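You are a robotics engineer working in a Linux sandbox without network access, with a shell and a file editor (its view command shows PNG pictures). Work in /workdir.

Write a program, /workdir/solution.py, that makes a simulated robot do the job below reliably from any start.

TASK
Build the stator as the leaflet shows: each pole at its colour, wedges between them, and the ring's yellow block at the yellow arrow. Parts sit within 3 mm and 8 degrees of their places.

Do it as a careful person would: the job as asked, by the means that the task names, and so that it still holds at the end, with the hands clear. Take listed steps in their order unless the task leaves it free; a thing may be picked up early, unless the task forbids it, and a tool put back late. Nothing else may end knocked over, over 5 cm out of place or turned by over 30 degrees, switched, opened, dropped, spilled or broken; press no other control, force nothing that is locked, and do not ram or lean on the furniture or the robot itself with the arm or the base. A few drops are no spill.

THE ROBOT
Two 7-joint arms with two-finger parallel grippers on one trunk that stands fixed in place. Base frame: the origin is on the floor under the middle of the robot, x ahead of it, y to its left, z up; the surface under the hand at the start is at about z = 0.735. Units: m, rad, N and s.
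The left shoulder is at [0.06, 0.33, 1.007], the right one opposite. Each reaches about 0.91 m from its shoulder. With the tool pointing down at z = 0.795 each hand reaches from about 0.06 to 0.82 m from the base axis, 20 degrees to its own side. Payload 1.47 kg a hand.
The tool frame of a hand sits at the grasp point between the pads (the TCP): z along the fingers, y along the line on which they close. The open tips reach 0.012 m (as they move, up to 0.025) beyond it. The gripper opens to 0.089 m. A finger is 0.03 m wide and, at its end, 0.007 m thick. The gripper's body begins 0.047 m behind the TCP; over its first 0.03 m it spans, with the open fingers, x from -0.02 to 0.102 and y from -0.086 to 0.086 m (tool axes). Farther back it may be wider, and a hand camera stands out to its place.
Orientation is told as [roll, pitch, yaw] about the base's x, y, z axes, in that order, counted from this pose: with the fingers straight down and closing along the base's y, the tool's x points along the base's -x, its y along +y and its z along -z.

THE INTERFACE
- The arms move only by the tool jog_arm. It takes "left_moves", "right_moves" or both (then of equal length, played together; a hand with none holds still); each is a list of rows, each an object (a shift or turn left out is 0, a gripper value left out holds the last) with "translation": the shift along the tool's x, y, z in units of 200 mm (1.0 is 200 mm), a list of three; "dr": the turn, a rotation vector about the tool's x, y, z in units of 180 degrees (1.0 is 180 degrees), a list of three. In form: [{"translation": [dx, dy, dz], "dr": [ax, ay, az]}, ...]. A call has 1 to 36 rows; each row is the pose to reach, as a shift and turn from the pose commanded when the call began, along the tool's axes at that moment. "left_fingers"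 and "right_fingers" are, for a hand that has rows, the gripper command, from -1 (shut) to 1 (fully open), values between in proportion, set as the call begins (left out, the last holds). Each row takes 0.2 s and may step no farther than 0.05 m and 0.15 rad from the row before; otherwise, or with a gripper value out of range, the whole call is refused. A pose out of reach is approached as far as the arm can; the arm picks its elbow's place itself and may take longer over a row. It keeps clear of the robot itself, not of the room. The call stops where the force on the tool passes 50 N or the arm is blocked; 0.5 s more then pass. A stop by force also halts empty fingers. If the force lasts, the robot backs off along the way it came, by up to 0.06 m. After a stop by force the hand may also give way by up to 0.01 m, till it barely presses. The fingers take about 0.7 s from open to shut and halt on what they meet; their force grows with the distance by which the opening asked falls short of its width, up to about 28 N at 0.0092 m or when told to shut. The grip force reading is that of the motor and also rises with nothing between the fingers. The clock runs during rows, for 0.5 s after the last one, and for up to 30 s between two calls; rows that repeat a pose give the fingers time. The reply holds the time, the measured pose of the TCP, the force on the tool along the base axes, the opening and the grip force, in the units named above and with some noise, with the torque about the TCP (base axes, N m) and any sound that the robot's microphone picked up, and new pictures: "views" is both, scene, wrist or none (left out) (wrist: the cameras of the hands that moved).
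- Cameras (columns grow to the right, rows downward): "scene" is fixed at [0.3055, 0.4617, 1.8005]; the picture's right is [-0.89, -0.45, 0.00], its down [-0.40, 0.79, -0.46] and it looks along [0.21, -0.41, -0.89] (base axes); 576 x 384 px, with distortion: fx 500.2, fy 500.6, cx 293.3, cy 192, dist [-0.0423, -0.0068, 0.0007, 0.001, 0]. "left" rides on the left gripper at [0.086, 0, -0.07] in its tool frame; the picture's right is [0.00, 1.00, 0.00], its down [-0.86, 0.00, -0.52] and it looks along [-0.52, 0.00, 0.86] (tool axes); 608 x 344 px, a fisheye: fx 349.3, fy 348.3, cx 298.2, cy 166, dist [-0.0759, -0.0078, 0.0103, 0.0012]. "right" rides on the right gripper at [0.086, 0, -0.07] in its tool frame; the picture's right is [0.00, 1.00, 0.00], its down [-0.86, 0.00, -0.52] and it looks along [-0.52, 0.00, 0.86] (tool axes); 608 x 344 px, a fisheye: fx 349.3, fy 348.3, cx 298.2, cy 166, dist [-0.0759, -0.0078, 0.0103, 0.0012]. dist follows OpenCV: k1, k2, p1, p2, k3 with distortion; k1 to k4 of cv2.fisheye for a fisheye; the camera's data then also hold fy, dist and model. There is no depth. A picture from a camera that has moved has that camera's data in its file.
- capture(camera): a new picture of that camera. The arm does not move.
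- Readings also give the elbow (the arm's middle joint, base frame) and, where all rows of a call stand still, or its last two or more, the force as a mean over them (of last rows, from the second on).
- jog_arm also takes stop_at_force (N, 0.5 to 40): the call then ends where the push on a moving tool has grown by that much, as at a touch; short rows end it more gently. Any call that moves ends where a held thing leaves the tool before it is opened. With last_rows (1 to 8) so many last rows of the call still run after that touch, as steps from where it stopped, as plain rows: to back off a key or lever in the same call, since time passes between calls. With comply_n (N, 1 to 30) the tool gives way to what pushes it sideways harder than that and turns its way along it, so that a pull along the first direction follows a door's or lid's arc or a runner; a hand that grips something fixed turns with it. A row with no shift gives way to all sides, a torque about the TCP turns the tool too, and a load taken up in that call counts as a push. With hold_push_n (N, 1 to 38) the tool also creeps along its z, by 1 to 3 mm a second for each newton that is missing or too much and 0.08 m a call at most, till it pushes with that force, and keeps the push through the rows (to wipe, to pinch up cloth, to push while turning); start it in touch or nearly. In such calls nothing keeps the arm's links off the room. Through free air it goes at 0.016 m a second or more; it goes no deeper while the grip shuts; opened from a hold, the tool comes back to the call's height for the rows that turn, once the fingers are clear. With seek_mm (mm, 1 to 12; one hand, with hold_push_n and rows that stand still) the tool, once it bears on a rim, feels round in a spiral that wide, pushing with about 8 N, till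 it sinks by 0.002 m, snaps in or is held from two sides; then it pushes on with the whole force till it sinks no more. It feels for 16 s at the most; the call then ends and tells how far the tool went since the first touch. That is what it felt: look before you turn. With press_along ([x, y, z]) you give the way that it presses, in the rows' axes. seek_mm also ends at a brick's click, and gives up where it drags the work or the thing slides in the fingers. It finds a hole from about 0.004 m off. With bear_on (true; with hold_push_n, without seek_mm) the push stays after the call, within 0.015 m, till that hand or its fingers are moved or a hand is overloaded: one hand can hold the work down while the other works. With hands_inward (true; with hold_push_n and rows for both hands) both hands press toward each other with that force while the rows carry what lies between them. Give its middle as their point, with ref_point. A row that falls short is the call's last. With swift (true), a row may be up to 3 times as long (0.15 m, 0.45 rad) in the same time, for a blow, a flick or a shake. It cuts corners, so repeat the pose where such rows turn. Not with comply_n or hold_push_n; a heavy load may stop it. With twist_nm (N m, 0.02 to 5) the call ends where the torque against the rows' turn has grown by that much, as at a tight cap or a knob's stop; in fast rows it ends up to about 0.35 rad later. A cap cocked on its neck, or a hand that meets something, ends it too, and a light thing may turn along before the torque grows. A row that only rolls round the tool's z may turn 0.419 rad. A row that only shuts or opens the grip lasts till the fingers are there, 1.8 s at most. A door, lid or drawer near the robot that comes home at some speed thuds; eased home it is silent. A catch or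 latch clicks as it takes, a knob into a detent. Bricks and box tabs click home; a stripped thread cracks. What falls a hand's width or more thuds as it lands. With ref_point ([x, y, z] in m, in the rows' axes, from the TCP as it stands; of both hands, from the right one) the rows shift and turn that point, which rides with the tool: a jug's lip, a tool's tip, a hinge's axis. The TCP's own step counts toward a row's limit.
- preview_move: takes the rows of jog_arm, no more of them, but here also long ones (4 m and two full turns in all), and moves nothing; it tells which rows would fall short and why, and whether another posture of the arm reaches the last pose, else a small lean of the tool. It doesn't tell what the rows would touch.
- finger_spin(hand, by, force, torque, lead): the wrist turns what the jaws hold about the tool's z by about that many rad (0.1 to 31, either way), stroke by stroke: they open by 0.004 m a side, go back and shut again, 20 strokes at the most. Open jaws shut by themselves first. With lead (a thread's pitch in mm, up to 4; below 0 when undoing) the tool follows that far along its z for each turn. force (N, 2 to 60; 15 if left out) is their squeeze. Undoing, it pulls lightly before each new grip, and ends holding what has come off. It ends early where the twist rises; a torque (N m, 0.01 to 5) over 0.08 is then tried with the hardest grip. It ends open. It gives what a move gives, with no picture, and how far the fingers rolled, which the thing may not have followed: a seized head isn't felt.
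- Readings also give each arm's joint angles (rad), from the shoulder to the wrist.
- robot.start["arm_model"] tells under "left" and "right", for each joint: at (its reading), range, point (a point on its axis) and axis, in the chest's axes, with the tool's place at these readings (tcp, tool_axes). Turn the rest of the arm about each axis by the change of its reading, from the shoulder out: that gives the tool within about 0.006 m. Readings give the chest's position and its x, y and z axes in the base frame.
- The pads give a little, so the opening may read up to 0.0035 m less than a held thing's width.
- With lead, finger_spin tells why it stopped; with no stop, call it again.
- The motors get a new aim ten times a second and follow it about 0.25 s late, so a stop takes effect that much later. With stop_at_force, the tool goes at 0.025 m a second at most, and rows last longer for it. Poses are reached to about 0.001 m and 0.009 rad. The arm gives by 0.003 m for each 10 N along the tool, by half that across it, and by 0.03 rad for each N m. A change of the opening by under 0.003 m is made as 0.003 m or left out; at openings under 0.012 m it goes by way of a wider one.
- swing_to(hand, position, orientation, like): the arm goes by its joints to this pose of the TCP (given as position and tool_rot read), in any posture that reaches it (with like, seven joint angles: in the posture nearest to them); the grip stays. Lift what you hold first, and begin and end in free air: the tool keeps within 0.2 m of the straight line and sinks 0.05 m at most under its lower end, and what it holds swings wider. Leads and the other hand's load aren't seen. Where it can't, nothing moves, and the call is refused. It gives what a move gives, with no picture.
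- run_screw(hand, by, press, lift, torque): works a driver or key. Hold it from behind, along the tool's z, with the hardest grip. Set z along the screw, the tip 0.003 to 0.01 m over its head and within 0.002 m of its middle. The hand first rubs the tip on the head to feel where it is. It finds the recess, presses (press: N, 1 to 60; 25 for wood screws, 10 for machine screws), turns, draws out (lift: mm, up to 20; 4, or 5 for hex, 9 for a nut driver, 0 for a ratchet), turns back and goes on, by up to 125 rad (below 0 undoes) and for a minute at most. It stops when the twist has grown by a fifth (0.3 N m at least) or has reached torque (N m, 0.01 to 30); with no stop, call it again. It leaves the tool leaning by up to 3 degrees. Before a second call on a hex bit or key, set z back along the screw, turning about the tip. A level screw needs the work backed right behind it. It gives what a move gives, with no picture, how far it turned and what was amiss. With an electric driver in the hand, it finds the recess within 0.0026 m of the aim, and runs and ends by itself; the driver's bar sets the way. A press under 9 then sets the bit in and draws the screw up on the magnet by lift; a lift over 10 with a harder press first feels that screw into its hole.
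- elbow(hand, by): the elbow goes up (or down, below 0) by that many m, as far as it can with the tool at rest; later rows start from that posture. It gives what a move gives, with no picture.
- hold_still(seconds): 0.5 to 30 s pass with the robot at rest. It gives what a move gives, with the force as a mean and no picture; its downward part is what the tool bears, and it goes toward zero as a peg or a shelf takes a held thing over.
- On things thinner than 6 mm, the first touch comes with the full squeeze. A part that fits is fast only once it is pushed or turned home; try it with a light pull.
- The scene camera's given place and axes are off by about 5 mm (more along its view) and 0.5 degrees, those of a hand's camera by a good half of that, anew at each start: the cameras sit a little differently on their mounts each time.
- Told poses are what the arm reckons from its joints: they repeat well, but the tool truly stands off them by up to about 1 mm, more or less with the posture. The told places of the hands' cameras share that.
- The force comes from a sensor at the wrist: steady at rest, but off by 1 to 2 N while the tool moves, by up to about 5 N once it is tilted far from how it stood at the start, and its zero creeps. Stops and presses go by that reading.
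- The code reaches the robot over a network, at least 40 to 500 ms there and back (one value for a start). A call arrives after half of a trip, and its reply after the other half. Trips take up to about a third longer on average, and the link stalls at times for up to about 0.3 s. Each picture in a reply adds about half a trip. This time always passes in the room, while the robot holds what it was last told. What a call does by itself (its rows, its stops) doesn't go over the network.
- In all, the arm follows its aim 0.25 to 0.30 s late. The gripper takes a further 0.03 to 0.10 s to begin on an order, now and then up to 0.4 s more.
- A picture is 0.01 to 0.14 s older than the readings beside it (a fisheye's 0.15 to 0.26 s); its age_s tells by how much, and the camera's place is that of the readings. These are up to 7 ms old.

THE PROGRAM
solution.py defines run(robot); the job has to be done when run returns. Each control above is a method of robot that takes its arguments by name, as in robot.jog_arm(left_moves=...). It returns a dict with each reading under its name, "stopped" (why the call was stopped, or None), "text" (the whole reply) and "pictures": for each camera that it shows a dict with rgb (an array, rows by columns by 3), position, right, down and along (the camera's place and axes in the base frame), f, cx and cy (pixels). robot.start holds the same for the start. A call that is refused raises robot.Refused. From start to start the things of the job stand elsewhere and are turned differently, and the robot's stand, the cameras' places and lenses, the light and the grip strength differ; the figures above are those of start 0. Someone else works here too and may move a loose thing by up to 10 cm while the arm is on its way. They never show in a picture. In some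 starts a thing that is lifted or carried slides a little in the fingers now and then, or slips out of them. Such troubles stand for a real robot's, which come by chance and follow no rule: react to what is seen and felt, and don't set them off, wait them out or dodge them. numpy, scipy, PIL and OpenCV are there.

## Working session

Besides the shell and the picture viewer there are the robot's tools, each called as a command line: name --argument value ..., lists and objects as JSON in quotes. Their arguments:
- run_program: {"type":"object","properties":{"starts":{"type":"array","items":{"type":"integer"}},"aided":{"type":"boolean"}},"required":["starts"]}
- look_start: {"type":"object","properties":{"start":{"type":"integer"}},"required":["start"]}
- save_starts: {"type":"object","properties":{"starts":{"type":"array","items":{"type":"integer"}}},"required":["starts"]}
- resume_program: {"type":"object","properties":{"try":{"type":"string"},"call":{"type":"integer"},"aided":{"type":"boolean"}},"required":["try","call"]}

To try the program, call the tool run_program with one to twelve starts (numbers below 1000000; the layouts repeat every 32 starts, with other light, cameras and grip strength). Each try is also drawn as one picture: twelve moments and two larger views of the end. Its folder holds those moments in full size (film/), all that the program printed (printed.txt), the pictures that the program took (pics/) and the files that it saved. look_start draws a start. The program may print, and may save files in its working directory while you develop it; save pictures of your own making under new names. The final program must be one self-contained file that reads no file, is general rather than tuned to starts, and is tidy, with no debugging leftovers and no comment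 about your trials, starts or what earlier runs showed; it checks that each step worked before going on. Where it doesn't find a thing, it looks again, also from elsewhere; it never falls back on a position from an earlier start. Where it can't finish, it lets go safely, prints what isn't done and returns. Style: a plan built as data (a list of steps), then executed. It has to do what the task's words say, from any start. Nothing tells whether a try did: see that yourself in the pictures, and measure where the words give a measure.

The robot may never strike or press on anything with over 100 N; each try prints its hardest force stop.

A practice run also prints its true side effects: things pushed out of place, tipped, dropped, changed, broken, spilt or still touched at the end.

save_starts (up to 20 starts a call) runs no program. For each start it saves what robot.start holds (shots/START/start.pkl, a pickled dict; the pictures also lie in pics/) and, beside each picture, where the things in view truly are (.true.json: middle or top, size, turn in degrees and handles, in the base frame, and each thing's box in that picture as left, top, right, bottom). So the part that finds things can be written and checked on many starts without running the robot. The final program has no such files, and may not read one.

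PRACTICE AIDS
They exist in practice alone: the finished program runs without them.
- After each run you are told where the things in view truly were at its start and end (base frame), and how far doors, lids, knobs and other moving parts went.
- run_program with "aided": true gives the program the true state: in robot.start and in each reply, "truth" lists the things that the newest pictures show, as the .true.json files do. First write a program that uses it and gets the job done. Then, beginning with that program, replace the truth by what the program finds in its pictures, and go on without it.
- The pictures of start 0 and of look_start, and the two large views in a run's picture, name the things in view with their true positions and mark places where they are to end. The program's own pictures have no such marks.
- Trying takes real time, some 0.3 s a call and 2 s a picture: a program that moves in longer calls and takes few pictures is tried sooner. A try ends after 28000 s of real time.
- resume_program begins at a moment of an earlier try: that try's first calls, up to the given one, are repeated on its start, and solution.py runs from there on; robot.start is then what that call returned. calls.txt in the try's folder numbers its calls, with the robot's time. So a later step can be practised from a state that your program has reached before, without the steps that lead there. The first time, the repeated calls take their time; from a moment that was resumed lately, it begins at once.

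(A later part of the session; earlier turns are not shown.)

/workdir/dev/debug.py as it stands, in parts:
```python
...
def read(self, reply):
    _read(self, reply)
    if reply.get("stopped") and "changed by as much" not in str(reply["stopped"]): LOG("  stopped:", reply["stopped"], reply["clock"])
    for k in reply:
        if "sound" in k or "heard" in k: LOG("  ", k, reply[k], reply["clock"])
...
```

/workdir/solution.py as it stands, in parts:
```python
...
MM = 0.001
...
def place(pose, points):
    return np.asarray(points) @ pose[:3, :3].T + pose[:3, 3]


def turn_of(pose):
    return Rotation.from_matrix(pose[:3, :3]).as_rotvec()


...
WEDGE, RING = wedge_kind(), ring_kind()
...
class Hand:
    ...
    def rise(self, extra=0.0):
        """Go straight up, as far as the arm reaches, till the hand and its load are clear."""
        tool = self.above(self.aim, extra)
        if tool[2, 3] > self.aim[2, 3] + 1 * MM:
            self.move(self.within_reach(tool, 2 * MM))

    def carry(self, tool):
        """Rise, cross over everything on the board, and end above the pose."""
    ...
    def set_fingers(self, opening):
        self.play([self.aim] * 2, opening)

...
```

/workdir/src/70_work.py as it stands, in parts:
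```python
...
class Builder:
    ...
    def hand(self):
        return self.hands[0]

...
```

```bash
cd /workdir && cat src/50_hand.py src/60_route.py
```

```text
# ---------------------------------------------------------------- moving

DOWN = np.diag([-1.0, 1.0, -1.0])
ARM_LENGTH = 0.649  # shoulder to wrist centre, stretched
WRIST_BEHIND, WRIST_ASIDE = 0.247, 0.076  # where the wrist centre lies from the TCP
CLEAR_Z = BOARD_Z + YOKE_FLOOR + PIN_TOP + 10 * MM
SWING_SINK = 0.05


def between(start, end, share):
    """The pose that lies this share of the straight way from start to end."""
    step = inv(start) @ end
    return start @ frame(step[:3, 3] * share, turn_of(step) * share)


def rows(way, stride):
    """Evenly spaced poses along a way, without its first."""
    steps = [inv(a) @ b for a, b in zip(way, way[1:])]
    length = np.cumsum([0.0] + [max(norm(step[:3, 3]) / stride, norm(turn_of(step)) / 0.13, 1e-6) for step in steps])
    places = np.interp(ticks(0.0, length[-1], 1.0)[1:], length, np.arange(len(way)))
    legs = np.minimum(places.astype(int), len(steps) - 1)
    return [between(way[leg], way[leg + 1], at - leg) for leg, at in zip(legs, places)]


def heading_of(tool):
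    """The way that the camera's side of the hand faces, taken from the closing line."""
    return np.arctan2(tool[1, 1], tool[0, 1]) + np.pi / 2


class Hand:
    """One arm with its gripper and its camera."""

    def __init__(self, robot, side, parts):
        self.robot, self.side, self.parts = robot, side, parts
        self.outward = 1.0 if side == "left" else -1.0
        self.shoulder = np.add(robot.start["chest position"], (0.06, 0.33 * self.outward, 0.0))
        self.read(robot.start)
        self.aim = self.pose
        picture = robot.start["pictures"][side]
        axes = Rotation.from_matrix(np.array([picture["right"], picture["down"], picture["along"]], float).T)
        self.camera = inv(self.pose) @ frame(picture["position"], axes.as_rotvec())
        self.calibrated = False
        self.load = None  # the part in the fingers
        self.held = None  # its pose in the tool frame

    def read(self, reply):
        self.pose = frame(reply[f"{self.side}_position"])
        self.pose[:3, :3] = Rotation.from_euler("xyz", reply[f"{self.side}_tool_rot"]).as_matrix() @ DOWN
        self.force = np.array(reply.get(f"{self.side}_mean force", reply[f"{self.side}_contact_force"]))
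        self.opening = reply[f"{self.side}_opening"]
        self.joints = np.array(reply[f"{self.side}_joint angles"])
        self.reply = reply

    def reach(self, tools):
        """For tool poses: the arm's spare length, and the wrist's turn from the middle of its range."""
        back = tools[..., :3, 3] - WRIST_BEHIND * tools[..., :3, 2] - self.shoulder
        x, y, z = np.moveaxis(np.einsum("...i,...ij->...j", back, tools[..., :3, :3]), -1, 0)
        return ARM_LENGTH - np.hypot(np.hypot(x, y) - WRIST_ASIDE, z), np.arctan2(y, x)

    def within_reach(self, tool, spare):
        """The pose, drawn toward the shoulder as far as is needed to leave some spare length."""
        for _ in range(3):
            tool = shifted(tool, unit((self.shoulder - tool[:3, 3]) * (1, 1, 0)) * max(0.0, spare - self.reach(tool)[0]))
        return tool

    def play(self, poses, opening=None, **options):
        """Go through the poses, one a row. False if the arm was stopped or fell short."""
        for first in range(0, len(poses), 20):
            batch = poses[first:first + 20]
            steps = [inv(self.aim) @ pose for pose in batch]
            options[f"{self.side}_moves"] = [{"translation": (step[:3, 3] / 0.2).tolist(),
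                                              "dr": (turn_of(step) / np.pi).tolist()} for step in steps]
            if opening is not None:
                options[f"{self.side}_fingers"] = float(np.clip(2 * opening / FULL_OPENING - 1, -1, 1))
            self.read(self.robot.jog_arm(**options))
            miss = inv(batch[-1]) @ self.pose
            arrived = not self.reply["stopped"] and norm(miss[:3, 3]) < 5 * MM and norm(turn_of(miss)) < 0.04
            self.aim = batch[-1] if arrived else self.aim_after_stop([self.aim, *batch])
            self.mind_load()
            if not arrived:
                return False
        return True

    def mind_load(self):
        if self.load and (self.opening < 5 * MM or "left the tool" in (self.reply["stopped"] or "")):
            name, self.load, self.aim = self.load.kind.name, None, self.pose
            raise Setback(f"the {name} slipped out of the fingers")

    def aim_after_stop(self, way):
        """A stop leaves the commanded pose on the way, as far along as the tool got."""
        poses = [between(a, b, share) for a, b in zip(way, way[1:])
                 for share in ticks(0, 1, 0.2 * MM / (norm(a[:3, 3] - b[:3, 3]) + 0.2 * MM))]
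        nearest = min(poses, key=lambda pose: norm(pose[:3, 3] - self.pose[:3, 3]))
        miss = inv(nearest) @ self.pose
        return nearest if norm(miss[:3, 3]) < 2 * MM and norm(turn_of(miss)) < 0.02 else self.pose

    def move(self, tool, stride=0.03):
        """Go straight to a pose."""
        return self.play(rows([self.aim, tool], stride))

    def feel(self, way, force):
        """Go slowly along the poses till something pushes back. True if nothing did."""
        return self.play([row for start, end in zip([self.aim, *way], way) for row in rows([start, end], 5 * MM)],
                         stop_at_force=force)

    def crossing(self, start, end):
        """Poses from start to end that stay in reach and turn the wrist within its range."""
        wrist = self.outward * self.joints[6]
        wrist_turn = self.reach(end)[1] - wrist - wrap(self.reach(start)[1] - wrist)
        turn = wrist_turn + wrap(heading_of(end) - heading_of(start) - wrist_turn)
        spare = min(0.02, self.reach(start)[0], self.reach(end)[0])
        way = []
        for share in np.linspace(0.0, 1.0, 41):
            pose = yawed(turn * share) @ between(start, yawed(-turn) @ end, share)
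            pose[:3, 3] = start[:3, 3] + (end[:3, 3] - start[:3, 3]) * share
            way.append(self.within_reach(pose, spare))
        return way

    def lowest(self, tool):
        """The level of the lowest point of the hand and its load."""
        points = hand_corners(self.opening)
        if self.load:
            points = np.vstack([points, place(self.held, self.load.kind.shape.corners)])
        return place(tool, points)[:, 2].min()

    def above(self, tool, extra=0.0):
        """The pose, raised so that the hand and its load clear everything on the board, and by extra more."""
        level = max([CLEAR_Z, *(part.corners[:, 2].max() + 8 * MM for part in self.parts)])
        return raised(tool, max(0.0, level + extra - self.lowest(tool)))

    def rise(self, extra=0.0):
        """Go straight up, as far as the arm reaches, till the hand and its load are clear."""
        tool = self.above(self.aim, extra)
        if tool[2, 3] > self.aim[2, 3] + 1 * MM:
            self.move(self.within_reach(tool, 2 * MM))

    def carry(self, tool):
        """Rise, cross over everything on the board, and end above the pose."""
        self.rise()
        if tilt_of(inv(self.aim) @ yawed(heading_of(self.aim) - heading_of(tool)) @ tool) > 0.4:
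            self.swing(tool)
        way = [self.above(pose) for pose in self.crossing(self.aim, self.above(tool))]
        if not self.play(rows([self.aim, *way], 0.03)):
            raise Setback(f"the {self.side} hand didn't get there ({self.reply['stopped'] or 'out of reach'})")

    def swing(self, tool):
        """Go by the joints to a pose, or high above it, and bring the arm into an easy posture."""
        self.rise(SWING_SINK)
        tool = self.within_reach(self.above(tool, SWING_SINK), 0.015)
        like = [-self.outward * self.bearing(tool[:3, 3]), 0.5, 0.0, 1.5, 0.0, 1.1, self.outward * self.reach(tool)[1]]
        angles = Rotation.from_matrix(tool[:3, :3] @ DOWN).as_euler("xyz")
        try:
            self.read(self.robot.swing_to(hand=self.side, position=tool[:3, 3].tolist(), orientation=angles.tolist(),
                                          like=[float(angle) for angle in like]))
        except self.robot.Refused:
            self.play(rows([self.above(pose) for pose in self.crossing(self.aim, tool)], 0.03))
        else:
            self.aim = self.pose if self.reply["stopped"] else tool
            self.mind_load()

    def set_fingers(self, opening):
        self.play([self.aim] * 2, opening)

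    def look(self, opening=None):
        """A view taken at rest, if need be after setting the fingers."""
        still = 1 if opening is None or abs(opening - self.opening) < 2 * MM else 4
        self.play([self.aim] * still, opening, views="wrist")
        fingers = [(FINGER, pose) for pose in finger_poses(self.pose, self.opening)]
        return View(self.reply["pictures"][self.side], self.pose @ self.camera, fingers)

    def viewpoint(self, target, distance, heading, slant=0.0):
        """The tool pose whose camera looks at the target from the heading's side, slant off the vertical."""
        camera = yawed(heading, target) @ frame(turn=(0.0, slant, 0.0)) @ raised(np.eye(4), distance)
        camera[:3, :3] = camera[:3, :3] @ np.array([[0.0, -1.0, 0.0], [-1.0, 0.0, 0.0], [0.0, 0.0, -1.0]])
        return self.within_reach(camera @ inv(self.camera), 0.02)

    def look_at(self, target, distance, turn=0.0):
        """A view from straight above the target, with the wrist turned from the middle of its range."""
        self.swing(self.viewpoint(target, distance, self.bearing(target) + turn))
        return self.look(FULL_OPENING)

    def park(self):
        self.swing(self.viewpoint(self.shoulder + (0.39, 0.17 * self.outward, -0.25), 0.38, 0.3 * self.outward, 0.3))

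    def bearing(self, point):
        """The direction from the shoulder to a point."""
        return np.arctan2(point[1] - self.shoulder[1], point[0] - self.shoulder[0])
# ---------------------------------------------------------------- choosing hands and grips

JAW_MARGINS = (6 * MM, 3.5 * MM)  # gaps between pad and part with which the fingers come down, if there is room
RELEASE_MARGIN = 3 * MM
DETOUR = 6.0  # the cost of setting a part down on the way


@dataclass
class Move:
    """One pick and place: to the seat with this index, or, without one, to a pose on the board."""
    cost: float
    hand: Hand
    part: Part
    grip: Grip
    target: np.ndarray
    seat: int | None = None


def backed_off(tool, distance):
    """The tool moved as nearly upward as it can without a shift along its closing line."""
    return shifted(tool, distance * unit(UP - tool[2, 1] * tool[:3, 1]))


class Room:
    """What the hands have to keep clear of."""

    def __init__(self, yoke, parts):
        self.yoke = yoke
        bodies = [(YOKE, yoke), (HANDLES, yoke), *(part.body for part in parts)]
        self.points = np.vstack([place(pose, shape.skin) for shape, pose in bodies])

    def admits(self, tool, opening):
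        """Whether the hand can come down to this pose."""
        for shape, pose in [piece for back in (0.0, 0.02) for piece in hand_pieces(backed_off(tool, back), opening)]:
            margin = 0.8 * MM if shape is FINGER else 5 * MM
            corners = place(pose, shape.corners)
            x, _, z = place(inv(self.yoke), corners).T
            near = np.all((self.points > corners.min(0) - margin) & (self.points < corners.max(0) + margin), axis=1)
            if (np.any(corners[:, 2] < ground(self.yoke, corners) + margin) or np.any(x > LEAFLET_FOOT + LEAFLET_LEAN * z)
                    or np.any(shape.distance(place(inv(pose), self.points[near])) < margin)):
                return False
        return True

    def opening_for(self, pose, grip):
        """The opening with which the fingers can come down on a part at this pose, or None."""
        return next((opening for opening in grip.width + 2 * np.array(JAW_MARGINS)
                     if self.admits(pose @ grip.tool, opening)), None)

    def stops(self, kind):
        """Poses at which a part could be set down on the board, and what their lack of room costs."""
        rests = [rest for rest in kind.rests if place(rest, kind.shape.corners)[:, 2].min() < 1 * MM]
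        poses, costs = [], []
        for spot in place(self.yoke, list(product(ticks(-0.11, 0.11, 0.045), ticks(-0.34, 0.34, 0.045), [0.0]))):
            room = norm(self.points[:, :2] - spot[:2], axis=1).min() - kind.shape.radius
            for rest, yaw in product(rests, np.radians(range(0, 360, 30))) if room > 0.0 else ():
                poses.append(yawed(yaw, spot) @ shifted(rest, place(rest, kind.shape.middle) * (-1, -1, 0)))
                costs.append(DETOUR + 40.0 * max(0.0, 0.06 - room))
        return np.array(poses).reshape(-1, 4, 4), np.array(costs)


def strain(hands, shape, grips, poses):
    """The cost, by pose, hand and grip, of holding a part there and of lifting it clear from there."""
    heights = poses[:, 2, :].T
    lowest = (shape.corners @ heights[:3]).min(0) + heights[3]
    tools = poses[:, None] @ np.array([grip.tool for grip in grips])
    corners = np.array([place(grip.tool, hand_corners(grip.width)) for grip in grips])
    sound = np.array([(points @ heights[:3]).min(0) + heights[3] > lowest - 1 * MM for points in corners]).T
    sound &= (tools[..., 2, 2] < -0.4) & (abs(tools[..., 2, 1]) < 0.6)
    lifted = tools.copy()
    lifted[..., 2, 3] += np.maximum(CLEAR_Z - lowest, 10 * MM)[:, None]
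    costs = []
    for hand in hands:
        spare, wrist = hand.reach(lifted)
        wrist = np.maximum(abs(wrist), abs(hand.reach(tools)[1]))
        cost = (np.maximum(0.0, 0.05 - spare) / 0.017) ** 2 + 2 * np.maximum(0.0, wrist - 2.0) ** 2 + abs(spare - 0.2)
        costs.append(np.where(sound & (spare > 5 * MM) & (spare < 0.3) & (wrist < 2.7), cost, np.inf))
    return np.stack(costs, axis=1) + [grip.cost for grip in grips] + 4 * tools[:, None, :, 2, 1] ** 2


class Router:
    """The ways in which one loose part can be picked up and brought to a seat."""

    def __init__(self, hands, yoke, parts, part):
        self.hands, self.part, self.kind = hands, part, part.kind
        self.room = Room(yoke, [other for other in parts if other is not part])
        part.pose = min((part.pose @ twin for twin in self.kind.twins), key=lambda pose: pose[:3, 2] @ (1.0, 0.0, -3.0))
        grips = self.kind.grips
        if tilt_of(part.pose) > 0.3:
            level = max(part.corners[:, 2].min(), ground(yoke, part.middle))
            grips = grips + rescue_grips(self.kind.shape, part.pose, level)
        costs = strain(hands, self.kind.shape, grips, part.pose[None])[0]
        usable = [index for index, grip in enumerate(grips)
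                  if np.isfinite(costs[:, index]).any() and self.room.opening_for(part.pose, grip)]
        usable = sorted(usable, key=lambda index: costs[:, index].min())[:30]
        self.grips, self.pick = [grips[index] for index in usable], costs[:, usable]

    def seating(self, grips, goal):
        """The cost, by hand and grip, of putting the part into the yoke."""
        fitting = [grip.seating and self.room.admits(goal @ grip.tool, grip.width + 2 * RELEASE_MARGIN) for grip in grips]
        return np.where(fitting, strain(self.hands, self.kind.shape, grips, goal[None])[0], np.inf)

    @cached_property
    def stops(self):
        """Poses on the board, what a stay there costs, and the costs of leaving and of fetching the part there."""
        poses, stay = self.room.stops(self.kind)
        return poses, stay, *(strain(self.hands, self.kind.shape, grips, poses) for grips in (self.grips, self.kind.grips))

    def by_stop(self, put):
        """The best move to a stop from which the part gets on, or None; put is the cost of its last leg."""
        poses, stay, leave, fetch = self.stops
        onward = stay + (fetch + put).min(axis=(1, 2))
        again = (fetch + onward[:, None, None]).min(0)
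        onward = np.minimum(onward, stay + (fetch + again).min(axis=(1, 2)))
        total = self.pick + leave + np.minimum(onward, stay + 100.0)[:, None, None]
        for stop, hand, grip in zip(*np.unravel_index(np.argsort(total, axis=None)[:200], total.shape)):
            move = Move(total[stop, hand, grip], self.hands[hand], self.part, self.grips[grip], poses[stop])
            if np.isfinite(move.cost) and self.room.opening_for(move.target, move.grip):
                return move
        return None

    def to_seat(self, seat):
        """The cheapest first move on the way to the seat, or None."""
        if not self.grips:
            return None
        goal = self.room.yoke @ raised(self.kind.seats[seat], self.kind.release)
        total = self.pick + self.seating(self.grips, goal)
        hand, grip = np.unravel_index(total.argmin(), total.shape)
        moves = [Move(total.min(), self.hands[hand], self.part, self.grips[grip], goal, seat)]
        if total.min() > DETOUR:
            moves.append(self.by_stop(self.seating(self.kind.grips, goal)))
        return min((move for move in moves if move and move.cost < 100.0), key=lambda move: move.cost, default=None)

    def aside(self):
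        """The cheapest move to an open place on the board, or None."""
        return self.by_stop(np.where([grip.seating for grip in self.kind.grips], 0.0, np.inf)) if self.grips else None


def free_seats(parts, kind):
    return sorted(set(range(len(kind.seats))) - {part.seat for part in parts if part.kind is kind})


def next_move(hands, yoke, parts, kind):
    """The move to go on with for a kind of part, or None.

    What has fallen on the yoke is cleared away first. Then the loose parts are shared out among the free seats;
    where none can be gripped, a neighbour has to make room.
    """
    loose = [part for part in parts if part.seat is None]
    strays = [part for part in loose if norm((part.middle - yoke[:3, 3])[:2]) < 80 * MM]
    routers = [] if strays else [Router(hands, yoke, parts, part) for part in loose if part.kind is kind]
    options = [[router.to_seat(seat) for seat in free_seats(parts, kind)] for router in routers]
    if options:
        pairs = zip(*linear_sum_assignment([[move.cost if move else 1e3 for move in row] for row in options]))
        if moves := [options[row][column] for row, column in pairs if options[row][column]]:
            return min(moves, key=lambda move: move.cost + (move.hand is not hands[0]))
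    gaps = {part: min((norm(part.middle - router.part.middle) for router in routers), default=1.0) for part in loose}
    for part in strays or sorted((part for part in loose if 0.0 < gaps[part] < 0.08), key=gaps.get):
        if move := Router(hands, yoke, parts, part).aside():
            return move
    return None
```

```bash
cd /workdir && cat src/70_work.py; cat dev/debug.py dev/stress.py dev/build.sh
```

```text
# ---------------------------------------------------------------- working

AS_GRIPPED = np.array([0.4 * MM, 0.4 * MM, 0.2 * MM, 0.004, 0.004, 0.008])  # how freely a part may move in a fit
SLID = np.array([3 * MM, 0.6 * MM, 3 * MM, 0.012, 0.06, 0.012])
IN_SEAT = np.array([1 * MM, 1 * MM, 3 * MM, 0.02, 0.02, 0.03])
MOVES = 6  # picks in a row for one step
FAINT = 0.3  # the merit that will do for a part that is known to be there
NUDGES = [(0.0, 0.0), (0.0, 0.0), (0.0, 0.7), (0.0, -0.7), (0.8, 0.0), (-0.8, 0.0)]  # mm, for each try at a seat
LOOKOUTS = [(0.62, 0.05), (0.5, 0.3), (0.5, -0.15), (0.75, 0.25), (0.35, 0.1)]  # for the left hand; mirrored for the right
STATIONS = [(-0.03, 0.19, 0.33, 1), (-0.03, -0.19, 0.33, 1), (0.0, 0.0, 0.26, 2),  # in the yoke's frame, and effort
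            *((x, y, 0.25, 2) for y in (-0.14, -0.33, 0.14, 0.33) for x in (-0.15, 0.06))]


class Builder:
    """The robot's two hands and what it knows of the kit."""

    def __init__(self, robot):
        self.yoke = None
        self.parts = []  # all known parts that are not in the fingers
        self.hands = [Hand(robot, side, self.parts) for side in ("left", "right")]  # the one at work comes first
        self.picked_at = None

    @property
    def hand(self):
        return self.hands[0]

    def others(self, part):
        return [other for other in self.parts if other is not part]

    def blockers(self, part):
        return [(YOKE, self.yoke), *(other.body for other in self.others(part))]

    def loose(self):
        return [part for part in self.parts if part.seat is None]

    def switch_to(self, hand):
        """Give the room over the board to this hand."""
        if hand is not self.hand:
            self.hand.park()
            self.hands.reverse()
        if not hand.calibrated:
            self.calibrate()

    # ---- keeping track

    def search_yoke(self):
        self.hands[1].park()
        for _ in range(2):
            for x, y in LOOKOUTS:
                yoke = find_yoke(self.hand.look_at(np.array([x, y * self.hand.outward, BOARD_Z]), 0.4))
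                if yoke is not None:
                    self.yoke = yoke
                    return self.calibrate()
            self.hand.park()
            self.hands.reverse()
        raise Setback("the yoke isn't to be seen")

    def calibrate(self):
        """Measure the working hand's camera, and with it the yoke."""
        hand, views, yokes = self.hand, [], []
        for turn in (-1.0, 0.0, 1.0, 0.5, -0.5):
            view = hand.look_at(self.yoke[:3, 3] + 0.03 * UP, 0.22, turn)
            yoke = find_yoke(view, [part.body for part in self.parts])
            if yoke is not None:
                views.append(view)
                yokes.append(yoke)
            if len(views) == 3:
                hand.camera, self.yoke = calibrate(views, yokes, hand.camera)
                hand.calibrated = True
                return
        raise Setback(f"the {hand.side} camera doesn't get a good view of the yoke")

    def yoke_in(self, view, load=()):
        """The yoke's pose as this view shows it."""
        blockers = [*load, *(part.body for part in self.parts)]
        return view.fit(YOKE, self.yoke, YOKE_PLAY, blockers, raised(self.yoke, YOKE_RIM))

    def take_stock(self, view, effort, aimed_at=None):
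        """Update the loose parts from a view: refine those it shows, forget those gone, add missing ones."""
        doubtful = []
        for part in self.loose():
            if part is aimed_at or well_seen(view, part, self.blockers(part)):
                sureness, part.pose = refine(view, part.kind, [part.pose], self.blockers(part))
                if part is aimed_at: LOG("  sight", sureness)
                if sureness < SURE:
                    self.parts.remove(part)
                    doubtful.append((sureness, part))
        self.parts += find_parts(view, self.yoke, self.parts, effort, doubtful)

    def missing(self):
        return [kind.name for kind in KINDS if count(self.parts, kind) < len(kind.seats)]

    def look_over(self, spot, height):
        """A view of a spot from above, by a hand that reaches there."""
        if norm((spot - self.hand.shoulder)[:2]) > max(0.72, norm((spot - self.hands[1].shoulder)[:2])):
            self.switch_to(self.hands[1])
        return self.hand.look_at(np.array([*spot[:2], BOARD_Z]), height)

    def survey(self):
        """Look over the board from more and more places till all parts are accounted for."""
        for x, y, height, effort in STATIONS:
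            if self.missing():
                self.take_stock(self.look_over(place(self.yoke, (x, y, 0.0)), height), effort)

    # ---- picking up and setting down

    def sight(self, move):
        """Bring the hand over the part and see that it is still where the move expects it."""
        hand, part, grip = move.hand, move.part, move.grip
        if tilt_of(part.pose) < 0.2 and grip.seating:
            hand.swing(part.pose @ grip.tool)
            self.take_stock(hand.look(grip.width + 2 * JAW_MARGINS[0]), 1, part)
        else:
            self.take_stock(hand.look_at(part.middle, 0.2), 2, part)
        if part not in self.parts:
            raise Setback(f"the {part.kind.name} isn't where it was thought to be")

    def pick(self, move):
        hand, part, grip = move.hand, move.part, move.grip
        self.switch_to(hand)
        self.sight(move)
        opening = Room(self.yoke, self.others(part)).opening_for(part.pose, grip)
        if opening is None:
            raise Setback(f"there is no room for the fingers at the {part.kind.name}")
        tool = part.pose @ grip.tool
        if abs(hand.opening - opening) > 1.5 * MM:
            hand.set_fingers(opening)
        if norm(turn_of(inv(hand.aim) @ tool)) > 0.3:
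            hand.swing(tool)
        hand.carry(backed_off(tool, 0.04))
        hand.feel([tool] if grip.seating else [backed_off(tool, 0.04), tool], 4.0)
        if norm((hand.pose - tool)[:3, 3]) > 3 * MM:
            raise Setback(f"the fingers met something on their way to the {part.kind.name}")
        hand.set_fingers(0.0)
        LOG("  gripped", hand.opening * 1000, grip.width * 1000, hand.force)
        if not (0.85 if grip.seating else 0.5) * grip.width < hand.opening < grip.width + 3 * MM:
            raise Setback(f"the fingers missed the {part.kind.name}")
        self.parts.remove(part)
        self.picked_at = hand.aim
        held = inv(hand.pose) @ part.pose
        askew = held @ grip.tool
        hand.load, hand.held = part, frame((0.0, -askew[1, 3], 0.0), turn_of(askew) * (-1, 0, -1)) @ held

    def measure(self, view, rolls=()):
        """Take from a view how the part sits in the fingers. False if it doesn't show that."""
        hand, shape = self.hand, self.hand.load.kind.shape
        pose = hand.pose @ hand.held
        pads = hand.pose @ frame((0.0, 0.0, tip_reach(hand.opening) - 5 * MM))
        fits = [(0.0, view.fit(shape, pose, AS_GRIPPED, (), pads))]
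        for slide, swing in product((0.0, 4 * MM, 8 * MM), (0.0, -0.15, 0.15)):
            guess = raised(pads @ frame(turn=(0.0, swing, 0.0)) @ inv(pads) @ pose, -slide)
            fits.append((0.08 + 0.5 * abs(swing), view.fit(shape, guess, SLID, (), pads, WIDE[1:])))
        fits += [(0.08, view.fit(shape, pose @ yawed(roll), FREE, (), pads, WIDE)) for roll in rolls]
        handicaps, poses = zip(*fits)
        sureness, pose = best_fit(view, hand.load.kind, poses, (), handicaps)
        LOG("  in hand", sureness)
        if sureness > FAINT:
            hand.held = inv(hand.pose) @ pose
        return sureness > FAINT

    def let_go(self):
        """Open a little and rise; the part is taken to stay as it was held."""
        hand = self.hand
        part, hand.load = hand.load, None
        part.pose = hand.pose @ hand.held
        self.parts.append(part)
        hand.set_fingers(hand.opening + 2 * RELEASE_MARGIN)
        hand.move(backed_off(hand.aim, 0.02), 0.01)
        hand.rise()
        return part

    def set_down(self, target):
        """Set the held part down on the board with the target's tilt, whichever way it has rolled in the fingers."""
        hand = self.hand
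        hand.carry(target @ inv(hand.held))
        seen = self.measure(hand.look(), rolls=np.radians(range(-45, 46, 15)))
        tool = hand.aim
        if tilt_of(target) < 0.1:
            upright = Rotation.align_vectors([UP], [(tool @ hand.held)[:3, 2]])[0].as_rotvec()
            tool = frame(tool[:3, 3], upright) @ frame(-tool[:3, 3]) @ tool
        tool = raised(tool, self.yoke[2, 3] - hand.lowest(tool))
        hand.move(raised(tool, 15 * MM if seen else 40 * MM), 0.02)
        hand.feel([raised(tool, -3 * MM if seen else -15 * MM)], 1.5)
        LOG("  set down", (hand.pose - tool)[:3, 3] / MM, hand.force)
        self.let_go()

    # ---- seating

    def insert(self, seat):
        """Lower the held part into its seat by feel; where it lands on an edge, look and try again."""
        hand, kind = self.hand, self.hand.load.kind
        hand.carry(self.yoke @ kind.seats[seat] @ inv(hand.held))
        for nudge in NUDGES:
            view = hand.look()
            if not self.measure(view):
                raise Setback(f"the {kind.name} doesn't sit in the fingers as it should")
            goal = self.yoke_in(view, [(kind.shape, hand.pose @ hand.held)]) @ kind.seats[seat]
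            way = [goal @ frame(np.array([outward + nudge[0], nudge[1], up]) * MM) @ inv(hand.held)
                   for outward, up in kind.way_in]
            hand.feel([raised(way[0], max(0.0, hand.aim[2, 3] - way[0][2, 3])), *way], 5.0)
            rel = inv(goal) @ hand.pose @ hand.held
            LOG("  down", rel[:3, 3] / MM, turn_of(rel) * 1000, "F", goal[:3, :3].T @ hand.force, bool(hand.reply["stopped"]), "spare", hand.reach(hand.pose)[0] * 1000, hand.joints)
            height = (inv(goal) @ hand.pose @ hand.held)[2, 3]
            if height < kind.release + 2.5 * MM:
                return self.let_go()
            hand.move(raised(hand.aim, max(height, kind.way_in[0][1] * MM) - height + 4 * MM), 0.01)
        raise Setback(f"the {kind.name} doesn't go in")

    def offset(self, view, part, seat):
        """The pose, in the seat's frame, at which the view shows the part, or None."""
        kind, blockers = part.kind, self.blockers(part)
        goal = self.yoke_in(view) @ kind.seats[seat]
        heights = ticks(0.0, max(16 * MM, part.pose[2, 3] - goal[2, 3] + 8 * MM), 4 * MM)
        fits = [view.fit(kind.shape, raised(goal, height), IN_SEAT, blockers) for height in heights]
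        sureness, pose = best_fit(view, kind, fits, blockers, 0.08 * (heights > 0.0))
        LOG("  check", (inv(goal) @ pose)[:3, 3] / MM, turn_of(inv(goal) @ pose) * 1000, sureness)
        return inv(goal) @ pose if sureness > FAINT else None

    def press(self, part):
        """Push a wedge home with the shut fingers."""
        hand = self.hand
        hand.set_fingers(0.0)
        top = place(part.pose, (1 * MM, 0.0, BLOCK_TOP))
        tips = place(hand.aim, np.vstack([place(pose, FINGER.corners) for pose in finger_poses(np.eye(4), 0.0)]))
        tool = shifted(hand.aim, top - tips[tips[:, 2] < tips[:, 2].min() + 0.3 * MM].mean(0))
        hand.carry(tool)
        hand.feel([raised(tool, self.yoke[2, 3] + YOKE_FLOOR - part.pose[2, 3] - 4 * MM)], 20.0)
        hand.rise()

    def confirm(self, part, seat):
        """See that the part has gone home; a wedge that stands high is pushed."""
        middle = part.kind.shape.middle
        for pushes in range(3):
            offset = self.offset(self.hand.look(), part, seat)
            if offset is None:
                self.parts.remove(part)
                raise Setback(f"the {part.kind.name} isn't in its seat")
            part.pose = self.yoke @ part.kind.seats[seat] @ offset
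            if norm(place(offset, middle) - middle) < 2.3 * MM and norm(turn_of(offset)) < 0.1:
                part.seat = seat
                return
            if part.kind is not WEDGE or pushes == 2:
                raise Setback(f"the {part.kind.name} hasn't gone home")
            self.press(part)

    def settle(self, part):
        """Take a closer look at a loose part that seems to have fallen into a seat of its own."""
        kind, grips = part.kind, [grip for grip in part.kind.grips if grip.seating]
        for seat, twin in product(free_seats(self.parts, kind), kind.twins):
            goal = self.yoke @ kind.seats[seat]
            offset = inv(goal) @ part.pose @ twin
            if norm(offset[:2, 3]) < 8 * MM and offset[2, 3] < 0.045 and norm(turn_of(offset)) < 0.25:
                costs = strain(self.hands, kind.shape, grips, goal[None])[0]
                hand, grip = np.unravel_index(costs.argmin(), costs.shape)
                part.pose = goal @ offset
                self.switch_to(self.hands[hand])
                self.hand.swing(goal @ grips[grip].tool)
                self.hand.carry(self.hand.above(goal @ grips[grip].tool))
                self.hand.set_fingers(grips[grip].width + 2 * RELEASE_MARGIN)
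                with suppress(Setback):
                    self.confirm(part, seat)
                return

    def fill(self, kind, number):
        """See to it that so many parts of a kind are seated."""
        for _ in range(MOVES):
            if len(kind.seats) - len(free_seats(self.parts, kind)) >= number:
                return
            move = next_move(self.hands, self.yoke, self.parts, kind)
            if move is None:
                raise Setback(f"no {kind.name} is to be seen and reached")
            LOG("==", move.part.kind.name, move.hand.side, move.seat, round(move.cost, 1), "lean", np.degrees(np.arccos(-(move.part.pose @ move.grip.tool)[2, 2])), move.part.middle * 1000, "tilt", np.degrees(tilt_of(move.part.pose)), "gripcost", move.grip.cost, "->", move.target[:3, 3] * 1000, round(np.degrees(tilt_of(move.target))))
            self.pick(move)
            if move.seat is None:
                self.set_down(move.target)
            else:
                self.confirm(self.insert(move.seat), move.seat)
        raise Setback(f"the {kind.name} keeps being set down elsewhere")

    # ---- after a setback, and at the end

    def empty_hand(self):
        """Take a part that is still held back to where it came from, and get the hand clear."""
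        hand = self.hand
        with suppress(Setback):
            if hand.load:
                hand.carry(self.picked_at)
        with suppress(Setback):
            if hand.load:
                hand.feel([raised(hand.aim, self.picked_at[2, 3] - hand.aim[2, 3] - 2 * MM)], 2.0)
                self.let_go()
        if hand.opening < 5 * MM or hand.reply[f"{hand.side}_gripper_force"] > 10.0:
            hand.set_fingers(hand.opening + 2 * RELEASE_MARGIN)
        hand.rise()

    def recover(self):
        """Look at what has happened where the hand was, and find all parts again."""
        spot = self.hand.pose[:3, 3]
        self.empty_hand()
        if self.yoke is not None and self.hand.calibrated:
            self.take_stock(self.look_over(spot, 0.3), 2)
            self.survey()
            for part in self.loose():
                self.settle(part)

    def withdraw(self):
        self.empty_hand()
        self.hand.set_fingers(FULL_OPENING)
        self.hand.park()


# ---------------------------------------------------------------- the plan

TRIES = 8
PLAN = [
    ("find the yoke", Builder.search_yoke),
    ("find the parts", Builder.survey),
    *((f"seat {kind.name} {number}", partial(Builder.fill, kind=kind, number=number))
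      for kind in KINDS for number in range(1, len(kind.seats) + 1)),
]


def carry_out(builder, words, action):
    """Do one step, looking again after each setback. True if it worked."""
    for attempt in range(TRIES):
        try:
            if attempt:
                builder.recover()
            action(builder)
            return True
        except (Setback, builder.hand.robot.Refused) as setback:
            print(f"{words}: {setback}")
            LOG("!!", f"{words}: {setback}", builder.hand.pose[:3, 3] * 1000, builder.hand.reply["clock"])
    return False


def run(robot):
    builder = Builder(robot)
    left = list(PLAN)
    while left and carry_out(builder, *left[0]):
        left.pop(0)
    builder.withdraw()
    print("Not done: " + ", ".join(words for words, _ in left) if left else "The stator is built.")
import pickle, time as _time
np.set_printoptions(precision=1, suppress=True, linewidth=200)
_log = open("log.txt", "w")
def LOG(*a):
    print(*[round(float(x), 2) if isinstance(x, (float, np.floating)) else x for x in a], file=_log, flush=True)
_look = Hand.look
_n = [0]
def look(self, *a):
    view = _look(self, *a)
    _n[0] += 1
    d = {k: v for k, v in self.reply.items() if k != "text"}
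    d.update(camera=self.camera, held=self.held if self.load else None, kind=self.load.kind.name if self.load else None)
    if _b: d.update(yoke=_b[0].yoke, parts=[(p.kind.name, p.pose, p.seat) for p in _b[0].parts])
    pickle.dump(d, open(f"v{_n[0]:03d}_{self.side}.pkl", "wb"))
    LOG(f"  [v{_n[0]:03d}] t={self.reply['clock']}")
    return view
Hand.look = look
_b = []
_init = Builder.__init__
def init(self, robot):
    _init(self, robot); _b.append(self)
Builder.__init__ = init
_read = Hand.read
def read(self, reply):
    _read(self, reply)
    if reply.get("stopped") and "changed by as much" not in str(reply["stopped"]): LOG("  stopped:", reply["stopped"], reply["clock"])
    for k in reply:
        if "sound" in k or "heard" in k: LOG("  ", k, reply[k], reply["clock"])
Hand.read = read
_measure = Builder.measure
def measure(self, view, **k):
    h = self.hand; before = h.held
    ok = _measure(self, view, **k)
    pad = frame((0, 0, 0.02)); ch = inv(pad) @ h.held @ inv(before) @ pad
    LOG("  held moved", ch[:3, 3] / MM, turn_of(ch) * 1000, "w", h.opening * 1000)
    return ok
Builder.measure = measure

_stock = Builder.take_stock
def stock(self, view, effort, *a):
    t = _time.time(); before = list(self.parts); _stock(self, view, effort, *a)
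    if a and self.parts == before and not self.missing(): return
    LOG("  stock", effort, "lost", [p.kind.name for p in before if p not in self.parts], "new", [(p.kind.name, (p.middle * 1000).round().astype(int).tolist(), round(np.degrees(tilt_of(p.pose)))) for p in self.parts if p not in before] if before else len(self.parts), "missing", self.missing(), _time.time() - t)
Builder.take_stock = stock
_next = next_move
def next_move(*a):
    t = _time.time(); m = _next(*a)
    if _time.time() - t > 8: LOG("  planning took", _time.time() - t)
    return m
_rng = [None]; _dropped = set(); DROP = 0.5
_insert = Builder.insert
def insert(self, seat):
    h = self.hand; kind = h.load.kind
    if _rng[0] is None: _rng[0] = np.random.default_rng(int(np.asarray(h.robot.start["pictures"]["scene"]["rgb"], np.int64).sum()) + SEED)
    rng = _rng[0]; key = (kind.name, len(free_seats(self.parts, kind)))
    if key not in _dropped:
        _dropped.add(key)
        if rng.random() < (0.9 if kind is RING else DROP):
            tool = self.yoke @ kind.seats[seat] @ inv(h.held)
            h.rise()
            way = rows([h.aim, *[h.above(p) for p in h.crossing(h.aim, h.above(tool))]], 0.03)
            way = way + [way[-1]] * 8
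            k = int(rng.integers(1, len(way) - 6))
            LOG("  FORCED DROP at row", k, "of", len(way) - 8)
            h.play(way[:k]); load, h.load = h.load, None
            h.play(way[k:k + 4], h.opening + 8 * MM); h.set_fingers(0.0); h.load = load
            h.mind_load()
    return _insert(self, seat)
Builder.insert = insert
SEED = 0
#!/bin/bash
# build.sh [extra files appended]
cd /workdir; python3 - "$@" <<'P'
import glob,sys
parts=[open(f).read().strip('\n') for f in sorted(glob.glob('src/*.py'))+sys.argv[1:]]
open('solution.py','w').write('\n\n\n'.join(parts)+'\n')
P
```

```bash
cd /workdir && cp -r src /tmp/src_v2 && python3 - <<'P'
import re
p='src/70_work.py'; s=open(p).read()
s=s.replace('''        hand = self.hand
        hand.set_fingers(0.0)
        top = place''','''        hand, hover, opening = self.hand, self.hand.aim, self.hand.opening
        hand.set_fingers(0.0)
        top = place''')
s=s.replace('''- 4 * MM)], 20.0)
        hand.rise()
''','''- 4 * MM)], 20.0)
        hand.carry(hover)
        hand.set_fingers(opening)
''')
s=s.replace('''            if norm(place(offset, middle) - middle) < 2.3 * MM and norm(turn_of(offset)) < 0.1:
''','''            depth = 1.0 if part.kind is WEDGE else 0.6
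            if norm((place(offset, middle) - middle) * (1, 1, depth)) < 2.3 * MM and norm(turn_of(offset)) < 0.1:
''')
open(p,'w').write(s)
P
dev/build.sh dev/debug.py && python3 -c "import ast;ast.parse(open('solution.py').read())" && grep -c FORCED solution.py; cat dev/lg.sh dev/load.py dev/zz.py; df -h /workdir | tail -1; du -sh runs
```

```text
0
#!/bin/bash
# lg.sh run : compact log
python3 - "$@" <<'P'
import sys,re
out='';skip=('held moved','heard')
for l in open(f'/workdir/runs/{sys.argv[1]}/log.txt'):
    l=l.rstrip()
    if any(k in l for k in skip) and len(sys.argv)<3: continue
    m=re.match(r'  \[v(\d+)\]',l)
    if m: out+=f' v{int(m[1])}'; continue
    l=re.sub(r'\s+',' ',l).strip().replace('[ ','[').replace(' ]',']')
    l=re.sub(r'spare .*','',l); l=re.sub(r'stopped: stopped in row (\d+) .*left the tool.*',r'SLIP(row \1)',l)
    if l.startswith('gripped'): l=re.sub(r' \[.*','',l)
    if l.startswith('down'): l=re.sub(r'\] \[.*?\] F','] F',l)
    if l.startswith('check'): l=re.sub(r'\] \[.*?\]',']',l)
    out+=('\n' if l[:2] in('==','!!') else ' | ')+l[:200]
print(out)
P
import glob,pickle,time
def LOG(*a): pass
for f in sorted(glob.glob('/workdir/src/*.py')): exec(compile(open(f).read(),f,'exec'))
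def truth_parts(truth):
    parts=[];yoke=None
    for t in truth:
        n=t['name']
        if 'yoke' in n: yoke=yawed(np.radians(t['yaw']+90),(t['centre'][0],t['centre'][1],BOARD_Z)); continue
        k=[k for k in KINDS if (k.name.split()[0] in n and 'pole' in n and 'pole' in k.name) or (k.name==n.split()[-1])]
        if k:
            parts.append(Part(k[0],yawed(np.radians(t['yaw']+90),(t['centre'][0],t['centre'][1],t['foot_top_z'][0]))))
    return yoke,parts
def overlay(v,items,sc=2,gm=0.8):
    im=cv2.resize((255*(v.rgb/255).clip(0,1)**gm).astype(np.uint8),None,fx=sc,fy=sc,interpolation=cv2.INTER_CUBIC)
    for k,(sh,T) in enumerate(items):
        i=sh.edges_shown(place(inv(T),v.eye)); P=place(T,sh.edge[i]); P=P[v.open_to(P,items[:k]+items[k+1:])]
        for u in v.project(P): cv2.circle(im,tuple(np.round(((u+.5)*sc-.5)*16).astype(int)),10,(0,255,255),-1,cv2.LINE_AA,4)
    return im[:,:,::-1]
def reply_pose(d,side):
    p=frame(d[side+'_position']); p[:3,:3]=Rotation.from_euler('xyz',d[side+'_tool_rot']).as_matrix()@DOWN; return p
def told(picture):
    left,_,right=np.linalg.svd(np.array([picture["right"], picture["down"], picture["along"]], float).T)
    T=frame(picture['position']); T[:3,:3]=left@right; return T
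def load_view(f,camera=None):
    d=pickle.load(open(f,'rb')); side=f[:-4].split('_')[-1]; tool=reply_pose(d,side); pic=d['pictures'][side]
    return View(pic,told(pic) if camera is None else tool@camera,[(FINGER,p) for p in finger_poses(tool,d[side+'_opening'])]),tool,d
PAL=np.array([(0,0,255),(0,110,230),(255,60,0),(0,200,0),(0,255,255),(255,255,255),(90,90,90),(50,80,100),(130,180,210),(0,0,0)],np.uint8)
def merit(v,kind,pose,bl=()): return best_fit(v,kind,[pose],bl)[0]
def start_truth(s):
    import json
    things={}
    for f in glob.glob(f'/workdir/shots/{s%32}/pics/*.true.json'):
        for t in json.load(open(f))['things']: things[t['name'],tuple(t['centre'])]=t
    return truth_parts(things.values())
# zz.py size run:n ... : zoom on the yoke (or x,y mm), raw; with 'o' suffix overlay of the next view's stock
exec(open('/workdir/dev/show.py').read().split("if __name__")[0])
size=int(sys.argv[1]); ims=[]
for a in sys.argv[2:]:
    run,n,*xy=a.split(':'); run=glob.glob(f'/workdir/runs/{run.split("_")[0]}_start{run.split("_")[1]}')[0].split('/')[-1]
    v,tool,d,parts,kind=load(run,n.rstrip('o')); items=[]
    if n.endswith('o'): items=[p.body for p in load(run,int(n[:-1])+1)[3] if p.seat is None]
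    c=np.array([*map(float,xy[0].split(',')),790])/1000 if xy else d['yoke'][:3,3]+(0,0,.05)
    u=v.project(c); r=(0.06 if xy else 0.1)*350/norm(c-v.eye); sc=3
    im=np.ascontiguousarray(overlay(v,items,sc=sc)); M=np.array([[size/(2*r*sc),0,0],[0,size/(2*r*sc),0]]); M[:,2]=size/2-M[0,0]*u*sc
    im=cv2.warpAffine(im,M,(size,size),flags=cv2.INTER_AREA); cv2.putText(im,a,(5,20),0,.6,(0,255,255),2); ims.append(im)
c=min(len(ims),1920//size)
while len(ims)%c: ims.append(ims[0]*0)
cv2.imwrite('/workdir/view/a.png',np.vstack([np.hstack(ims[i:i+c]) for i in range(0,len(ims),c)]))
/dev/vda        252G  2.5G   79G   3% /
956M	runs
```

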